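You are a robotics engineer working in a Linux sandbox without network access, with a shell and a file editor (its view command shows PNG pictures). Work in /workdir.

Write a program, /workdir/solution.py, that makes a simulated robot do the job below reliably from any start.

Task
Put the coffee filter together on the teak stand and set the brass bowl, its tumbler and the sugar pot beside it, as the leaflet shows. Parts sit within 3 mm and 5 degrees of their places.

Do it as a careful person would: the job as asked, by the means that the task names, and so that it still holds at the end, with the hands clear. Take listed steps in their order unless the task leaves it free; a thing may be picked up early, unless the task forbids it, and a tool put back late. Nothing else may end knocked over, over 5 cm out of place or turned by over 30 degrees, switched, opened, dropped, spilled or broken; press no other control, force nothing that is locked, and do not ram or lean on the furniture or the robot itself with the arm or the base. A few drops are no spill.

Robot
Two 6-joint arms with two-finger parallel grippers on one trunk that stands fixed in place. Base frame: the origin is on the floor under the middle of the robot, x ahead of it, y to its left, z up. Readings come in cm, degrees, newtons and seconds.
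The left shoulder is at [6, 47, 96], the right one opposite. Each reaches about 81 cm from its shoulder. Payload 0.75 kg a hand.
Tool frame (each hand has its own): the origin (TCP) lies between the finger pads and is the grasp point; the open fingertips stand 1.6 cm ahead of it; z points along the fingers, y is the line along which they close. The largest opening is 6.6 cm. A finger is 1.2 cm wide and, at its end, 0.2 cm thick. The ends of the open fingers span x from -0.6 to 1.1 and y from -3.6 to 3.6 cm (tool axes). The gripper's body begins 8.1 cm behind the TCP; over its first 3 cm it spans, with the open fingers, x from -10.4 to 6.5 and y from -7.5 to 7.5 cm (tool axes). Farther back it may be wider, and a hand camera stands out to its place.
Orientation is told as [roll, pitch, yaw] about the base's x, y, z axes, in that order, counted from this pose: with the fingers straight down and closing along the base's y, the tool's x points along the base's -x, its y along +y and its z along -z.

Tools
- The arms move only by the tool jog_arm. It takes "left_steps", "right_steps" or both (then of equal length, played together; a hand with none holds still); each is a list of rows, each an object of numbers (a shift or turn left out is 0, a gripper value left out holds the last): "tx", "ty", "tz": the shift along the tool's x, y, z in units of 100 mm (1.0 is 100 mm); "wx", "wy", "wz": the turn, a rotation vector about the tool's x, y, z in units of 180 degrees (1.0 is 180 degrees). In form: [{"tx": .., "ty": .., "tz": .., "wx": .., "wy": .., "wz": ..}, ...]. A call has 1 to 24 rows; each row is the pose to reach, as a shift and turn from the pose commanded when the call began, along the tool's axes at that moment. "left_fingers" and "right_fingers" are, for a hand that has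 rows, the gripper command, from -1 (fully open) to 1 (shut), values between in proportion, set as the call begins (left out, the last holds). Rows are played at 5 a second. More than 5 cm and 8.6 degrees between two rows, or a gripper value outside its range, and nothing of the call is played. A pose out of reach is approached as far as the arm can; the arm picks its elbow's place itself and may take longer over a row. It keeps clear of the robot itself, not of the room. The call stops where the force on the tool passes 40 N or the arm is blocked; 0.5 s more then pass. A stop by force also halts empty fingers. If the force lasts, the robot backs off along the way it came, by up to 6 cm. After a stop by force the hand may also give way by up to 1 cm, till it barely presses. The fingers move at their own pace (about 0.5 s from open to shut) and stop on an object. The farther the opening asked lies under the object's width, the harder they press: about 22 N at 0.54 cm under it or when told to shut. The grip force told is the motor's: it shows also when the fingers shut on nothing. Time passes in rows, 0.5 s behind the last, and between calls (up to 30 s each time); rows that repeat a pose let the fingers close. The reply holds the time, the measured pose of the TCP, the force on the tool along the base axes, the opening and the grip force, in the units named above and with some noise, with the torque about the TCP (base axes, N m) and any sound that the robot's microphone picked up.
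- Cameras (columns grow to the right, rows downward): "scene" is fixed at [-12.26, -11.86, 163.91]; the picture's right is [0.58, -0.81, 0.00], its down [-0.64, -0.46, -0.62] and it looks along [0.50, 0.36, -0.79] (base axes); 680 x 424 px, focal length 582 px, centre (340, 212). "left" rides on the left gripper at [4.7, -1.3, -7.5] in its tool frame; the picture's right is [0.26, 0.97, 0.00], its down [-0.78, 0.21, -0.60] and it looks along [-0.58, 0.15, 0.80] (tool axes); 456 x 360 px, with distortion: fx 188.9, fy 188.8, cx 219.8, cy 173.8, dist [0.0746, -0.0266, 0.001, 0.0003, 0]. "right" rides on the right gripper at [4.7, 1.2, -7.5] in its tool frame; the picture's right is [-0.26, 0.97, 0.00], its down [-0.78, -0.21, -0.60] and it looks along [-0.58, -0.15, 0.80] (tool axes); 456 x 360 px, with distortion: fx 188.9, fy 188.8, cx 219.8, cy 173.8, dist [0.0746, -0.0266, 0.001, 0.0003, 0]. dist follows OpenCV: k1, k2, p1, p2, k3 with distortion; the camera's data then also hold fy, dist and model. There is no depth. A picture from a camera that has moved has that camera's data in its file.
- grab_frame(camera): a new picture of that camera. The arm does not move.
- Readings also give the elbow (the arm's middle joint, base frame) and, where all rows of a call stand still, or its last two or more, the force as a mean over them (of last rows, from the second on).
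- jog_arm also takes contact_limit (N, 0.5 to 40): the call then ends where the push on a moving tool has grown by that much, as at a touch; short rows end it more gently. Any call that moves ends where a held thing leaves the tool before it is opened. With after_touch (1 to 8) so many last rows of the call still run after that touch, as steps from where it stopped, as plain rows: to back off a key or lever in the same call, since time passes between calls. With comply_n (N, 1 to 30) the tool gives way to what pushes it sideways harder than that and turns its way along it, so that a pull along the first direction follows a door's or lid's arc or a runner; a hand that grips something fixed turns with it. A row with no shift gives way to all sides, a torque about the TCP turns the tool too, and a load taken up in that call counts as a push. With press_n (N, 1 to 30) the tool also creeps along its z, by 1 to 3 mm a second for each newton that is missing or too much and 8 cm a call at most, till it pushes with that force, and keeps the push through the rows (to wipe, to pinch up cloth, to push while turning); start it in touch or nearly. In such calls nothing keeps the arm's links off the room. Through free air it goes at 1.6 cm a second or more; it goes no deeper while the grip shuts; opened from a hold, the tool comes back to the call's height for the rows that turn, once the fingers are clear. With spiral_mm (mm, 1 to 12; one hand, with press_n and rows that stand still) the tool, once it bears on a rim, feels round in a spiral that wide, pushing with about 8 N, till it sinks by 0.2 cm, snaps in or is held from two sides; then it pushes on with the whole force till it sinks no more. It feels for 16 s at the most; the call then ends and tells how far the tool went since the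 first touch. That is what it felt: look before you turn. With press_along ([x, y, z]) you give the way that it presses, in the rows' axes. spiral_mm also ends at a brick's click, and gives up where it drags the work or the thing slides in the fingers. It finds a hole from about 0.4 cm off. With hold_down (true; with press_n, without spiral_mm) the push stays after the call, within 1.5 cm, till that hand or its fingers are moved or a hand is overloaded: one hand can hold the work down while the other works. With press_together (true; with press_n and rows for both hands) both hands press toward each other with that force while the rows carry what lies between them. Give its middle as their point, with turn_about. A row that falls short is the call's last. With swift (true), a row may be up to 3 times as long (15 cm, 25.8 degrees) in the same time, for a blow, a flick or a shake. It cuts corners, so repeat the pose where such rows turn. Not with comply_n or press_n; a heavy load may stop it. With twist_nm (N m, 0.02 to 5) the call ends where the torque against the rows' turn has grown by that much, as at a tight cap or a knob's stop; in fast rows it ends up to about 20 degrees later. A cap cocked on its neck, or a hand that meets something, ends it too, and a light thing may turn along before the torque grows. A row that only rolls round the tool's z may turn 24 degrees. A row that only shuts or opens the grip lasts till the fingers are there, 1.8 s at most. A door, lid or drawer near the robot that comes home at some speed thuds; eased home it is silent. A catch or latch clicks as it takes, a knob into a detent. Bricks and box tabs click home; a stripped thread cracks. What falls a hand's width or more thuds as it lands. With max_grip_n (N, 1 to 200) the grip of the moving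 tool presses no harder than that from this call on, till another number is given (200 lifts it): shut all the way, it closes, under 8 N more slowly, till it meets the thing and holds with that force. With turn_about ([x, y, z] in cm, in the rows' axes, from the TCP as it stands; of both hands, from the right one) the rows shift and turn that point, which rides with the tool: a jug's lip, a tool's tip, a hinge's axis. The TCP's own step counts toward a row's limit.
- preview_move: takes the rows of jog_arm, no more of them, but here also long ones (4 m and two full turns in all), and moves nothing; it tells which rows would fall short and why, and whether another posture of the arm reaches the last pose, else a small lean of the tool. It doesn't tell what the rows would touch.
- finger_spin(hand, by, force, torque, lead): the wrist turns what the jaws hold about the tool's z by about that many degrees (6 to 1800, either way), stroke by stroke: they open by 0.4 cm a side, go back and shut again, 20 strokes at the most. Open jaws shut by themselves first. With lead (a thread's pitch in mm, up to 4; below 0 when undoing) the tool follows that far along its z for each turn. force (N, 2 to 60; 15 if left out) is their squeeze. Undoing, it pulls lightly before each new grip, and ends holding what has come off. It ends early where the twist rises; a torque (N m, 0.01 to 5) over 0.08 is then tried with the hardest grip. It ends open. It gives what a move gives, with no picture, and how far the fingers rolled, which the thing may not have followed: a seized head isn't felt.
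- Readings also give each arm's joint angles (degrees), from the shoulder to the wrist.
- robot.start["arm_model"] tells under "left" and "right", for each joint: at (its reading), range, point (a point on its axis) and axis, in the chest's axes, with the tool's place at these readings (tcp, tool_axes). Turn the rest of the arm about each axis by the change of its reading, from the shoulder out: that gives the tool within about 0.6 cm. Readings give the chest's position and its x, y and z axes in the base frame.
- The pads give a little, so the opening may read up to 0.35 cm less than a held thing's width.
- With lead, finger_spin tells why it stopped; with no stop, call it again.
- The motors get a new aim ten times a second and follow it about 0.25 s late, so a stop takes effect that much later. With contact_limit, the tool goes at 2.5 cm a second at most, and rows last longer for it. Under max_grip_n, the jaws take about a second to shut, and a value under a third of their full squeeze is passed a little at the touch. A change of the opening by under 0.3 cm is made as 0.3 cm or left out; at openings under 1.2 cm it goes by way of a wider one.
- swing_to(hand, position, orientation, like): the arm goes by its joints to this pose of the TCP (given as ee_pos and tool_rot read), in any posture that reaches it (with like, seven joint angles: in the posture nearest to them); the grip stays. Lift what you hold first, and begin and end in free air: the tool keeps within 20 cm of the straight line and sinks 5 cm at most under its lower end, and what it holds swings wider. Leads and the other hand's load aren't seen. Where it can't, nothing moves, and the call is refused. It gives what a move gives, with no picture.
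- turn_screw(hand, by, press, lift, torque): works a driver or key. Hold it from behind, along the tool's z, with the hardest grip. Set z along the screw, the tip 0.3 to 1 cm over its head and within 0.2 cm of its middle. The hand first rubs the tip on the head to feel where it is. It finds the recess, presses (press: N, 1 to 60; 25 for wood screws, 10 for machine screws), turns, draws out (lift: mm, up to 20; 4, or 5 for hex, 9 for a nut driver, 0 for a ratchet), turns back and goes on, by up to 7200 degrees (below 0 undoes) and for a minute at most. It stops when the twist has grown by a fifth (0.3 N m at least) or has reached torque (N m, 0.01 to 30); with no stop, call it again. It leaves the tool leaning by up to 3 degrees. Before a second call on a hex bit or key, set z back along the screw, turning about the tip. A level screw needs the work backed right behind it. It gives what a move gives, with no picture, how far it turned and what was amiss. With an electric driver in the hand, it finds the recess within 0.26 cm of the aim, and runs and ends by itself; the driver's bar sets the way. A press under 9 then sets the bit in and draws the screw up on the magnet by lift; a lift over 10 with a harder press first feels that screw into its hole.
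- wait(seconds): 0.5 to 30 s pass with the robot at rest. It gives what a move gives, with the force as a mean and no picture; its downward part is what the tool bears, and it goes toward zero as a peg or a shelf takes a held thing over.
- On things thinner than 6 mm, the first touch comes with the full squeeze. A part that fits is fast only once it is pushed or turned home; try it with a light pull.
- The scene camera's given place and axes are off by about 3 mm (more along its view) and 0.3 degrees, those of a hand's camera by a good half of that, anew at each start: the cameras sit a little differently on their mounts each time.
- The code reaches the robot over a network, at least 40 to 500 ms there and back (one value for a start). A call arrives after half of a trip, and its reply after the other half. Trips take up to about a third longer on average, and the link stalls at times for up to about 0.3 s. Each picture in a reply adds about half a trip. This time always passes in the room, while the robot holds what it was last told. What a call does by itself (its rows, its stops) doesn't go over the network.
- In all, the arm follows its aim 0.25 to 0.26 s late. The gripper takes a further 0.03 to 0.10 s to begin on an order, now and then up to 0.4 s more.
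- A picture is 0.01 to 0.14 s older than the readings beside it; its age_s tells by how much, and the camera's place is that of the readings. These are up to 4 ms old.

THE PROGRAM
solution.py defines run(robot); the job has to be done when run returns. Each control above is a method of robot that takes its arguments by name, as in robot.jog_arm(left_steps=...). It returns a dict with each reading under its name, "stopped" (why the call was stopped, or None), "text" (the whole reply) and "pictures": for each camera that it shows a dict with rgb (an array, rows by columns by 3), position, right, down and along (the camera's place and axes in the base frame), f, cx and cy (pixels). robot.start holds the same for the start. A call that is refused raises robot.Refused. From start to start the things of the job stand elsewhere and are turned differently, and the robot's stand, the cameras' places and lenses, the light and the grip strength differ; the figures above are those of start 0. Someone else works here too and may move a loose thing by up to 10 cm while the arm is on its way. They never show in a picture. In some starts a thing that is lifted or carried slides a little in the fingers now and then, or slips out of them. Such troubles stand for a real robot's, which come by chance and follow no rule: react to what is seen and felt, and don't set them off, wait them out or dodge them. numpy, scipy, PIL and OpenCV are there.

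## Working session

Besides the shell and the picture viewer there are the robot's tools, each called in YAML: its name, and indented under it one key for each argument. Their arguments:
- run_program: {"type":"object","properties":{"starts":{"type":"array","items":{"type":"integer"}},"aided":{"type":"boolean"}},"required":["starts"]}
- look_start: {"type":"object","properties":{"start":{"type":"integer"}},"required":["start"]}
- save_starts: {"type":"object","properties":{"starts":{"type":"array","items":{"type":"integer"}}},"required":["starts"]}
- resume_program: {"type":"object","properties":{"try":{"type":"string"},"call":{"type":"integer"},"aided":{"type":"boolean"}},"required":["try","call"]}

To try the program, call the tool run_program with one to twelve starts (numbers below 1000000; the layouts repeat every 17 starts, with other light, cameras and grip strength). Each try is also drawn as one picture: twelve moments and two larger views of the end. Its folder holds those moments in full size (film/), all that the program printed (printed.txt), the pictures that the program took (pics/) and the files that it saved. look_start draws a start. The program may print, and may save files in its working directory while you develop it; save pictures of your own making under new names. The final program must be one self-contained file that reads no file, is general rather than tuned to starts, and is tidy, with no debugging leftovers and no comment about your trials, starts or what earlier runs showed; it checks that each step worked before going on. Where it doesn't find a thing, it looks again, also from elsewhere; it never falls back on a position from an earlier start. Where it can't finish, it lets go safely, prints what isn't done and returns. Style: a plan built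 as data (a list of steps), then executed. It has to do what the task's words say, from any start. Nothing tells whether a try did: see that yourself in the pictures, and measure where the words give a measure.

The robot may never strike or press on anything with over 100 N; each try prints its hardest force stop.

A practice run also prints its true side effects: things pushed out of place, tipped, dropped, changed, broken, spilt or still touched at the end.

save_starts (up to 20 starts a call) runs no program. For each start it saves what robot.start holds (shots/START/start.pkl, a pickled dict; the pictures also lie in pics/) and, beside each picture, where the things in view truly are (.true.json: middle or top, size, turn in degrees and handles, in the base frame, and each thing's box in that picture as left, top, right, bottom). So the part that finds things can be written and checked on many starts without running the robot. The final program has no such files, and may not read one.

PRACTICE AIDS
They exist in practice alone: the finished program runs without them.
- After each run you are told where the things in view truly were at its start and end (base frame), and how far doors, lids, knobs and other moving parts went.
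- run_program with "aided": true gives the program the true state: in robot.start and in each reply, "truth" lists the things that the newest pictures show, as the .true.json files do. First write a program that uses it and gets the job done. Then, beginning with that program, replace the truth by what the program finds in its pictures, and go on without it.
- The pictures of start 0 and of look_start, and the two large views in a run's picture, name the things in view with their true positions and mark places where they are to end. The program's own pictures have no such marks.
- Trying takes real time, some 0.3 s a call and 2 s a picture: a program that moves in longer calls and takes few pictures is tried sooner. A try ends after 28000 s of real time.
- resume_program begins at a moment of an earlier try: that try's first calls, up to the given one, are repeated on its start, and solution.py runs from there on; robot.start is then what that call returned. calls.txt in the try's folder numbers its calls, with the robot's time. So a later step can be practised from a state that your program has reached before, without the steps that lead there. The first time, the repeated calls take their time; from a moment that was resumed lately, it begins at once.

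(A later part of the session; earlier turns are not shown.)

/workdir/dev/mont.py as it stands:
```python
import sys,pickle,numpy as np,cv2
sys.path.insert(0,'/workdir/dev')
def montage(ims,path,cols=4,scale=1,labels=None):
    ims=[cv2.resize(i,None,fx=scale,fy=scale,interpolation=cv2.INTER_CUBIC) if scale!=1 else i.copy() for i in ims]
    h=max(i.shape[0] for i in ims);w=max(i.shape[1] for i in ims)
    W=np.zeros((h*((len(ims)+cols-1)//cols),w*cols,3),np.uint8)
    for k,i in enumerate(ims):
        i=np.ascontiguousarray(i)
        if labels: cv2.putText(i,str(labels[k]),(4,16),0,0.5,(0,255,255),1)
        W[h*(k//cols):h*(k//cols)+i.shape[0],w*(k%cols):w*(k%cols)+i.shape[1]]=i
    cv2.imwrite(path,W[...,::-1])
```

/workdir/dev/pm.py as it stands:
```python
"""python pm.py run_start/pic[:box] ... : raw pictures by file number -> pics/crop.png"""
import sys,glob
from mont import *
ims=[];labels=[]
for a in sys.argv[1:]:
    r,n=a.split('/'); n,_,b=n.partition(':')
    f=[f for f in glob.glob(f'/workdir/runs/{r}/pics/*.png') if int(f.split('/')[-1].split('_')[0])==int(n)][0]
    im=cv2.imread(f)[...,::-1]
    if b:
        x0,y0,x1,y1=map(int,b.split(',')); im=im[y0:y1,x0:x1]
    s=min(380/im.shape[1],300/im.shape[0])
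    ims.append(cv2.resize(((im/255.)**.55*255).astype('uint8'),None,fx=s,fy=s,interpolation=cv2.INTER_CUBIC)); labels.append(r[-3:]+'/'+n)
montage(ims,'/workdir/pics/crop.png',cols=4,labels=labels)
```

View /workdir/pics/crop.png

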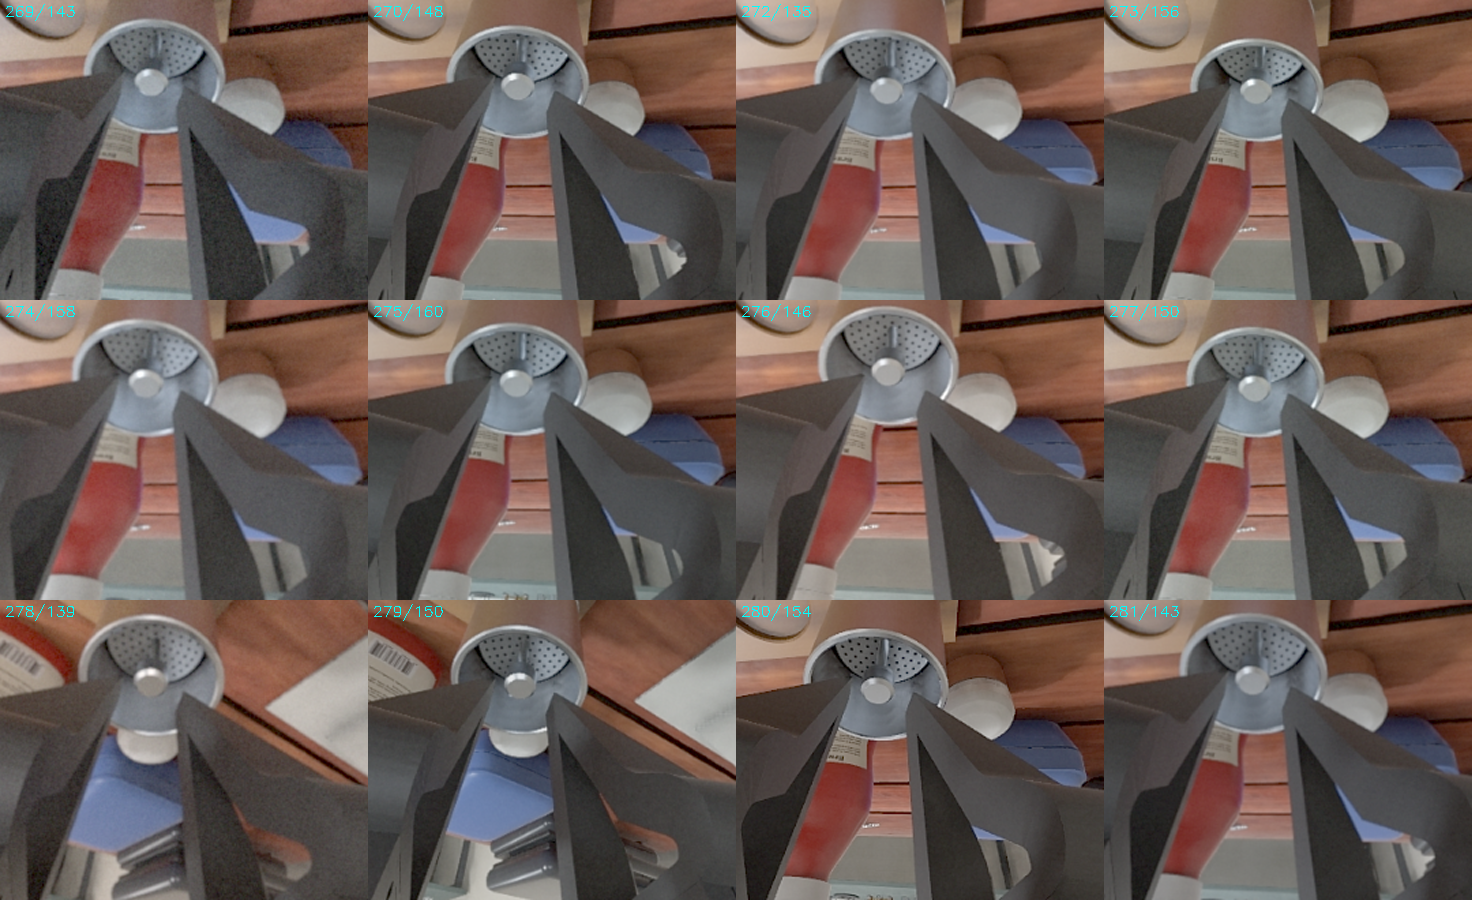

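```bash
cd /workdir && ls runs/043_start277/pics/*.png | sed 's#.*/##' | awk -F_ '$1>=270' | tr '\n' ' '; echo; sed -n '236,280p' runs/043_start277/calls.txt | tr '\n' ';' ; echo; ls runs/043_start280/pics/*.png | sed 's#.*/##' | awk -F_ '$1>=255' | tr '\n' ' '; grep -n "is not seen in the hand" -B25 -A6 solution.py | head -90
```

```text
270_left.png 273_left.png 275_left.png 277_left.png 284_left.png 289_left.png 291_left.png 294_left.png 299_right.png 302_right.png 307_left.png 309_left.png 312_left.png 314_left.png 322_left.png 323_left.png 325_left.png 327_left.png 330_left.png 336_left.png 338_left.png 340_left.png 347_right.png 349_right.png 355_left.png 357_left.png 359_left.png 361_left.png 369_left.png 371_left.png 373_left.png 375_left.png 377_left.png 379_left.png 381_left.png 382_left.png 384_left.png 392_left.png 395_left.png 398_left.png 400_left.png 402_left.png 
236 335.1 s jog_arm;237 335.2 s grab_frame;238 337.3 s jog_arm;239 339.3 s jog_arm;240 339.4 s grab_frame;241 344.9 s jog_arm;242 344.9 s grab_frame;243 346.5 s jog_arm;244 346.6 s grab_frame;245 348.3 s jog_arm;246 349.2 s jog_arm;247 351.2 s jog_arm;248 352.8 s jog_arm;249 354.6 s jog_arm;250 354.7 s grab_frame;251 356.8 s jog_arm;252 357.6 s swing_to;253 359.6 s jog_arm;254 364.0 s jog_arm;255 364.1 s grab_frame;256 368.0 s jog_arm;257 368.1 s grab_frame;258 371.1 s jog_arm;259 371.2 s grab_frame;260 376.4 s jog_arm;261 378.8 s jog_arm;262 381.2 s jog_arm;263 386.1 s jog_arm;264 386.1 s grab_frame;265 391.5 s jog_arm;266 391.6 s grab_frame;267 397.4 s jog_arm;268 399.8 s jog_arm;269 402.2 s jog_arm;270 405.6 s jog_arm;271 405.7 s grab_frame;272 408.9 s jog_arm;273 409.0 s grab_frame;274 419.0 s jog_arm;275 419.1 s grab_frame;276 421.2 s jog_arm;277 421.3 s grab_frame;278 422.9 s jog_arm;279 423.9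 s jog_arm;280 424.9 s jog_arm;
255_left.png 258_left.png 260_left.png 262_left.png 263_left.png 266_left.png 273_left.png 277_left.png 281_left.png 284_left.png 286_left.png 289_left.png 291_left.png 297_left.png 299_left.png 301_left.png 302_left.png 306_left.png 311_left.png 314_left.png 316_left.png 318_left.png 326_left.png 328_left.png 330_left.png 332_left.png 334_left.png 336_left.png 338_left.png 339_left.png 341_left.png 350_left.png 353_left.png 355_left.png 357_left.png 359_left.png 1483-        return arm
1484-
1485-    def pick_up(self):
1486-        _, arm, part, planned, _ = self.grasp
1487-        arm.grip(planned.grip.gape)
1488-        arm.settle(self.grasp_pose(planned.clearance), 0.1, 2)
1489-        if arm.settle(self.grasp_pose(0), 0.12, 3) > 0.5:
1490-            raise Trouble(f'the fingers did not get round the {part.name}')
1491-        arm.grip(0)
1492-        if not planned.grip.fits(arm.opening):
1493-            raise Trouble(f'the fingers did not close on the {part.name}')
1494-        hold = inverse(arm.tool()) @ self.bodies.pop(part).pose
1495-        hold[1, 3] = planned.place[1]
1496-        arm.held = Load(planned.shape, planned.grip, hold)
1497-        self.lifted.add(part)
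1498-        arm.move(raised(arm.pose(), 2.0), pace=1.0)
1499-        self.check_load(arm)
1500-
1501-    def check_load(self, arm, seats=()):
1502-        """Measures how the load sits in the hand and where the hand is; returns the fits."""
1503-        load = arm.held
1504-        if not (arm.loaded and load.grip.fits(arm.opening)):
1505-            raise Trouble(f'the {load.shape.name} is not properly in the hand')
1506-        fits = self.measure(arm, self.snap(arm), seats)
1507-        if fits[load.shape].refuted:
1508:            raise Trouble(f'the {load.shape.name} is not seen in the hand')
1509-        load.match = min(load.match, fits[load.shape].match)
1510-        return fits
1511-
1512-    def has_slid(self, arm):
1513-        """Looks whether the load has slid in the fingers, and if so follows it."""
1514-        load, before, eye = arm.held, arm.held.pose, inverse(arm.camera_on_tool(arm.errors))
```

```bash
cd /workdir && python dev/pm.py 043_start277/277 043_start277/284 043_start277/289 043_start277/291 043_start277/314 043_start277/322 043_start277/323 043_start277/325 043_start277/327 043_start277/330 043_start277/361 043_start277/369 043_start277/371 043_start277/382 043_start277/392 043_start277/395 && cp pics/crop.png pics/s277.png && python dev/pm.py 043_start280/262 043_start280/266 043_start280/273 043_start280/277 043_start280/281 043_start280/284 043_start280/289 043_start280/291 043_start280/297 043_start280/302 043_start280/306 043_start280/311 && cp pics/crop.png pics/s280.png
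```

```text
(no output)
```

View /workdir/pics/s277.png

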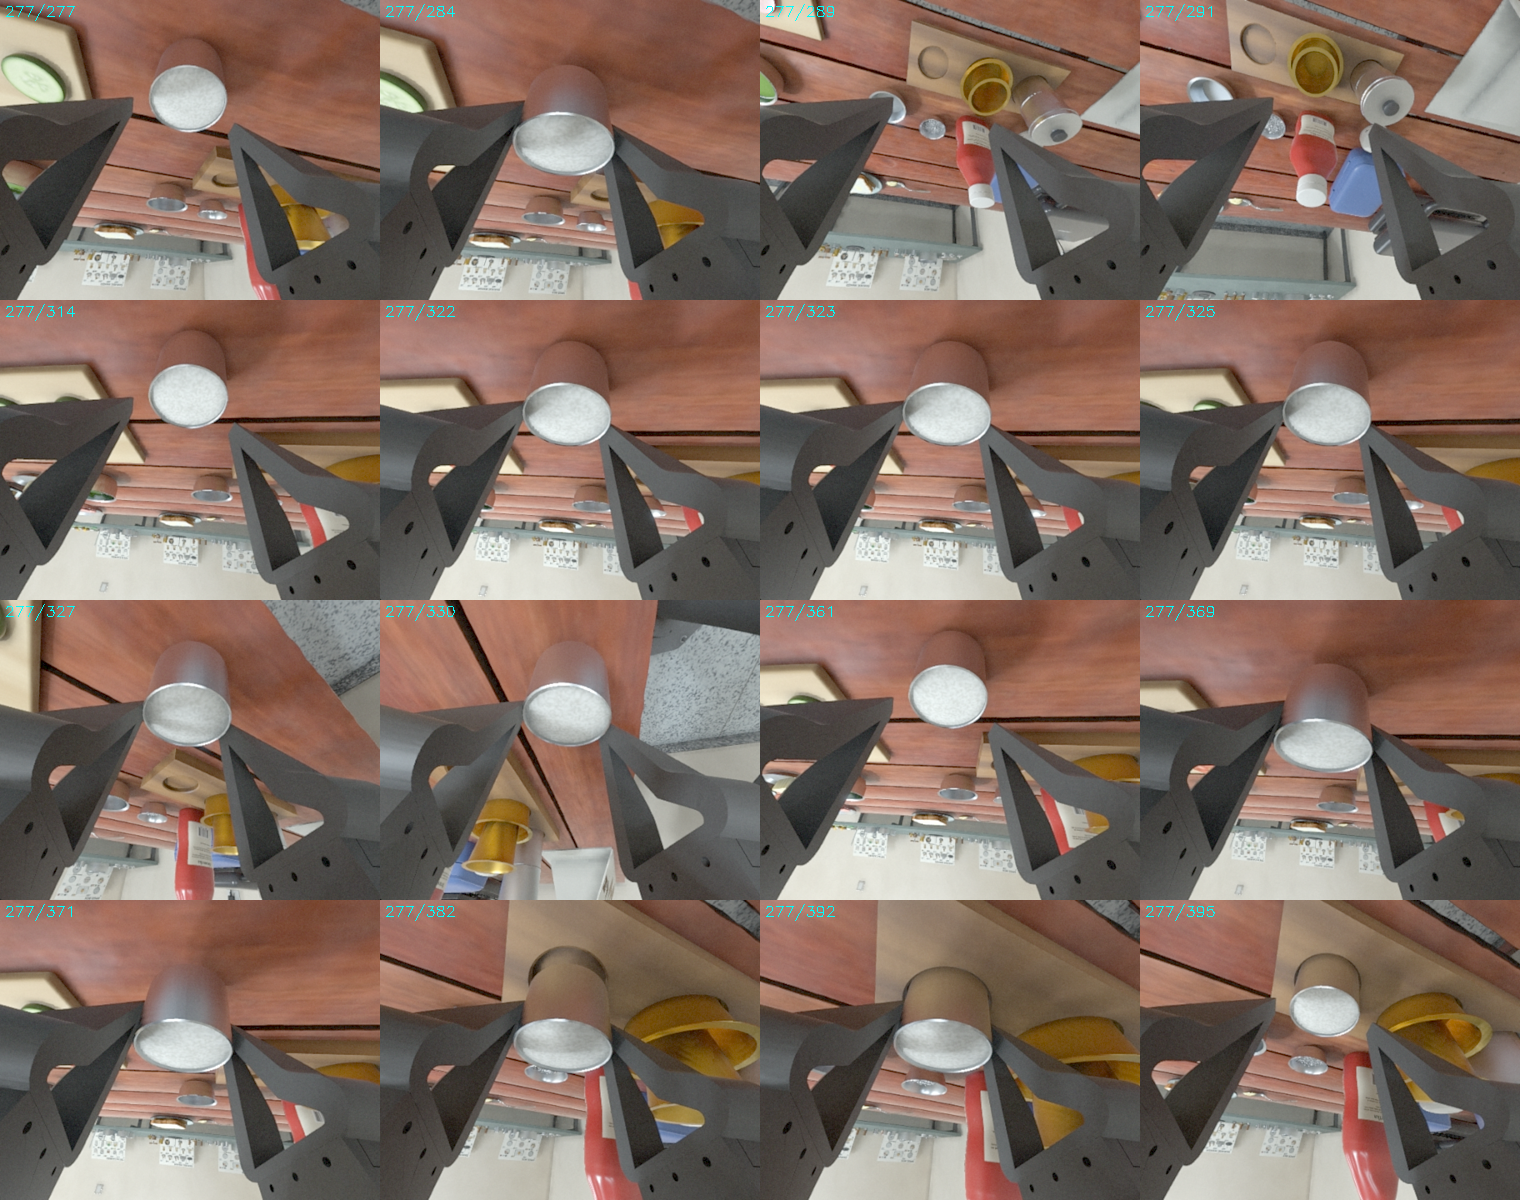

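View /workdir/pics/s280.png

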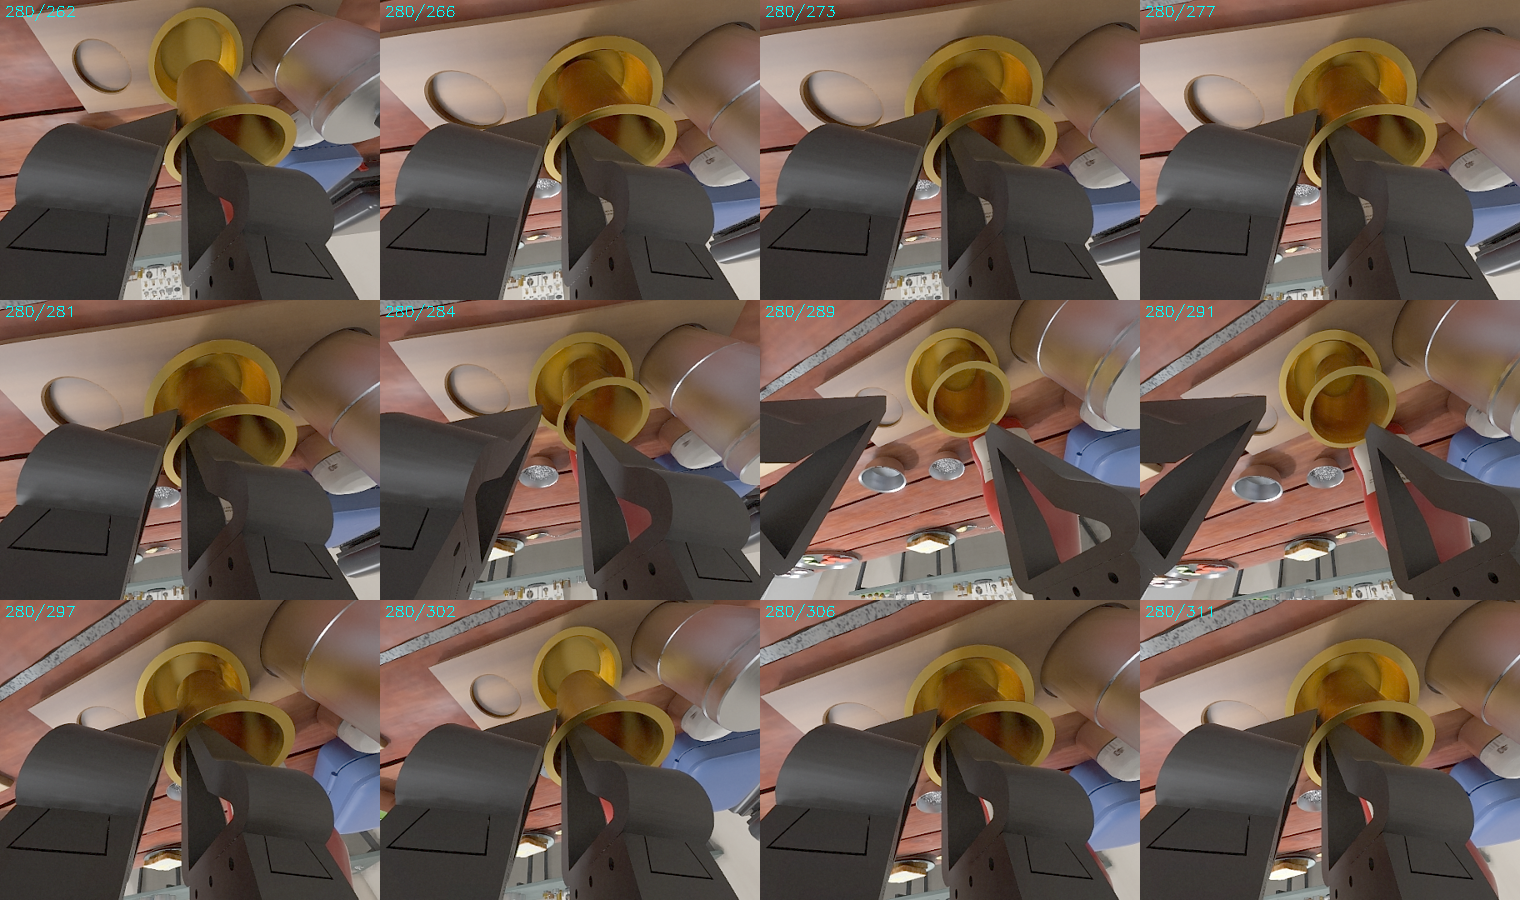

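```bash
cd /workdir && cmp solution.py dev/final_v10.py && echo unchanged; grep -nE "open\(|pickle|truth|imwrite|imread|np\.load|np\.save|note\(|time\.sleep|^import|^from" solution.py; grep -niE "start [0-9]|earlier run|debug|practice|TODO" solution.py; grep -n "print(" solution.py; sed -n 1,22p solution.py; tail -45 solution.py
```

```text
unchanged
8:import copy
9:import itertools
10:import operator
11:from collections import Counter, namedtuple
12:from contextlib import suppress
13:from functools import partial
15:import cv2
16:import numpy as np
17:from scipy.linalg import block_diag
18:from scipy.ndimage import gaussian_filter1d
19:from scipy.spatial.transform import Rotation
1763:                print(f'Setback: {trouble}')
1770:                print(f'Trouble in drawing the hand clear: {trouble}')
1772:        print(f'Not done: {undone}' if undone else 'All parts are in their places.')
"""Put the coffee filter together on its stand and set bowl, tumbler and sugar pot beside it.

The stand is the reference for everything: each picture of it tells where the camera, and so
the soft arm, truly is.  Parts are found by colour and outline, measured by fitting their edges,
measured again in the hand, and lowered into their seats in small corrected moves.
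Lengths are in cm, angles in degrees, places in the base frame.
"""
import copy
import itertools
import operator
from collections import Counter, namedtuple
from contextlib import suppress
from functools import partial

import cv2
import numpy as np
from scipy.linalg import block_diag
from scipy.ndimage import gaussian_filter1d
from scipy.spatial.transform import Rotation

TABLE = 76.0
WIDE_OPEN = 6.6
        """Finds out how everything stands, at the start and after a setback."""
        self.free_hand()
        if self.stand is None:
            for arm in self.arms[::-1]:
                self.draw_back(arm)
            self.working = None
            self.find_stand()
        for arm in self.arms:
            arm.doubt()
        step = self.undone()[0]
        if step.part in self.lifted:
            if self.found_at_goal(step):
                return
            self.review()
        pictures, missing = self.survey([step.part for step in self.undone()])
        if step.part in missing:
            self.find_fallen(pictures, step.part, self.goal(step))
        elif step.part in self.lifted:
            self.find_fallen(pictures, step.part, self.bodies[step.part].place, credit=0.2)

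    def carry_out(self):
        setbacks, unsure = Counter(), True
        while self.undone() and max(setbacks.values(), default=0) < self.SETBACKS:
            try:
                if unsure:
                    self.look_round()
                unsure = False
                self.place(self.undone()[0])
                if not self.undone() and not self.review():
                    raise Trouble('a part is no longer in its place')
            except (Trouble, self.robot.Refused) as trouble:
                print(f'Setback: {trouble}')
                setbacks[len(self.undone())] += 1
                unsure = True
        for withdraw in (self.free_hand, self.park):
            try:
                withdraw()
            except (Trouble, self.robot.Refused) as trouble:
                print(f'Trouble in drawing the hand clear: {trouble}')
        undone = ', '.join(step.part.name for step in self.undone())
        print(f'Not done: {undone}' if undone else 'All parts are in their places.')


def run(robot):
    Job(robot, PLAN).carry_out()
```

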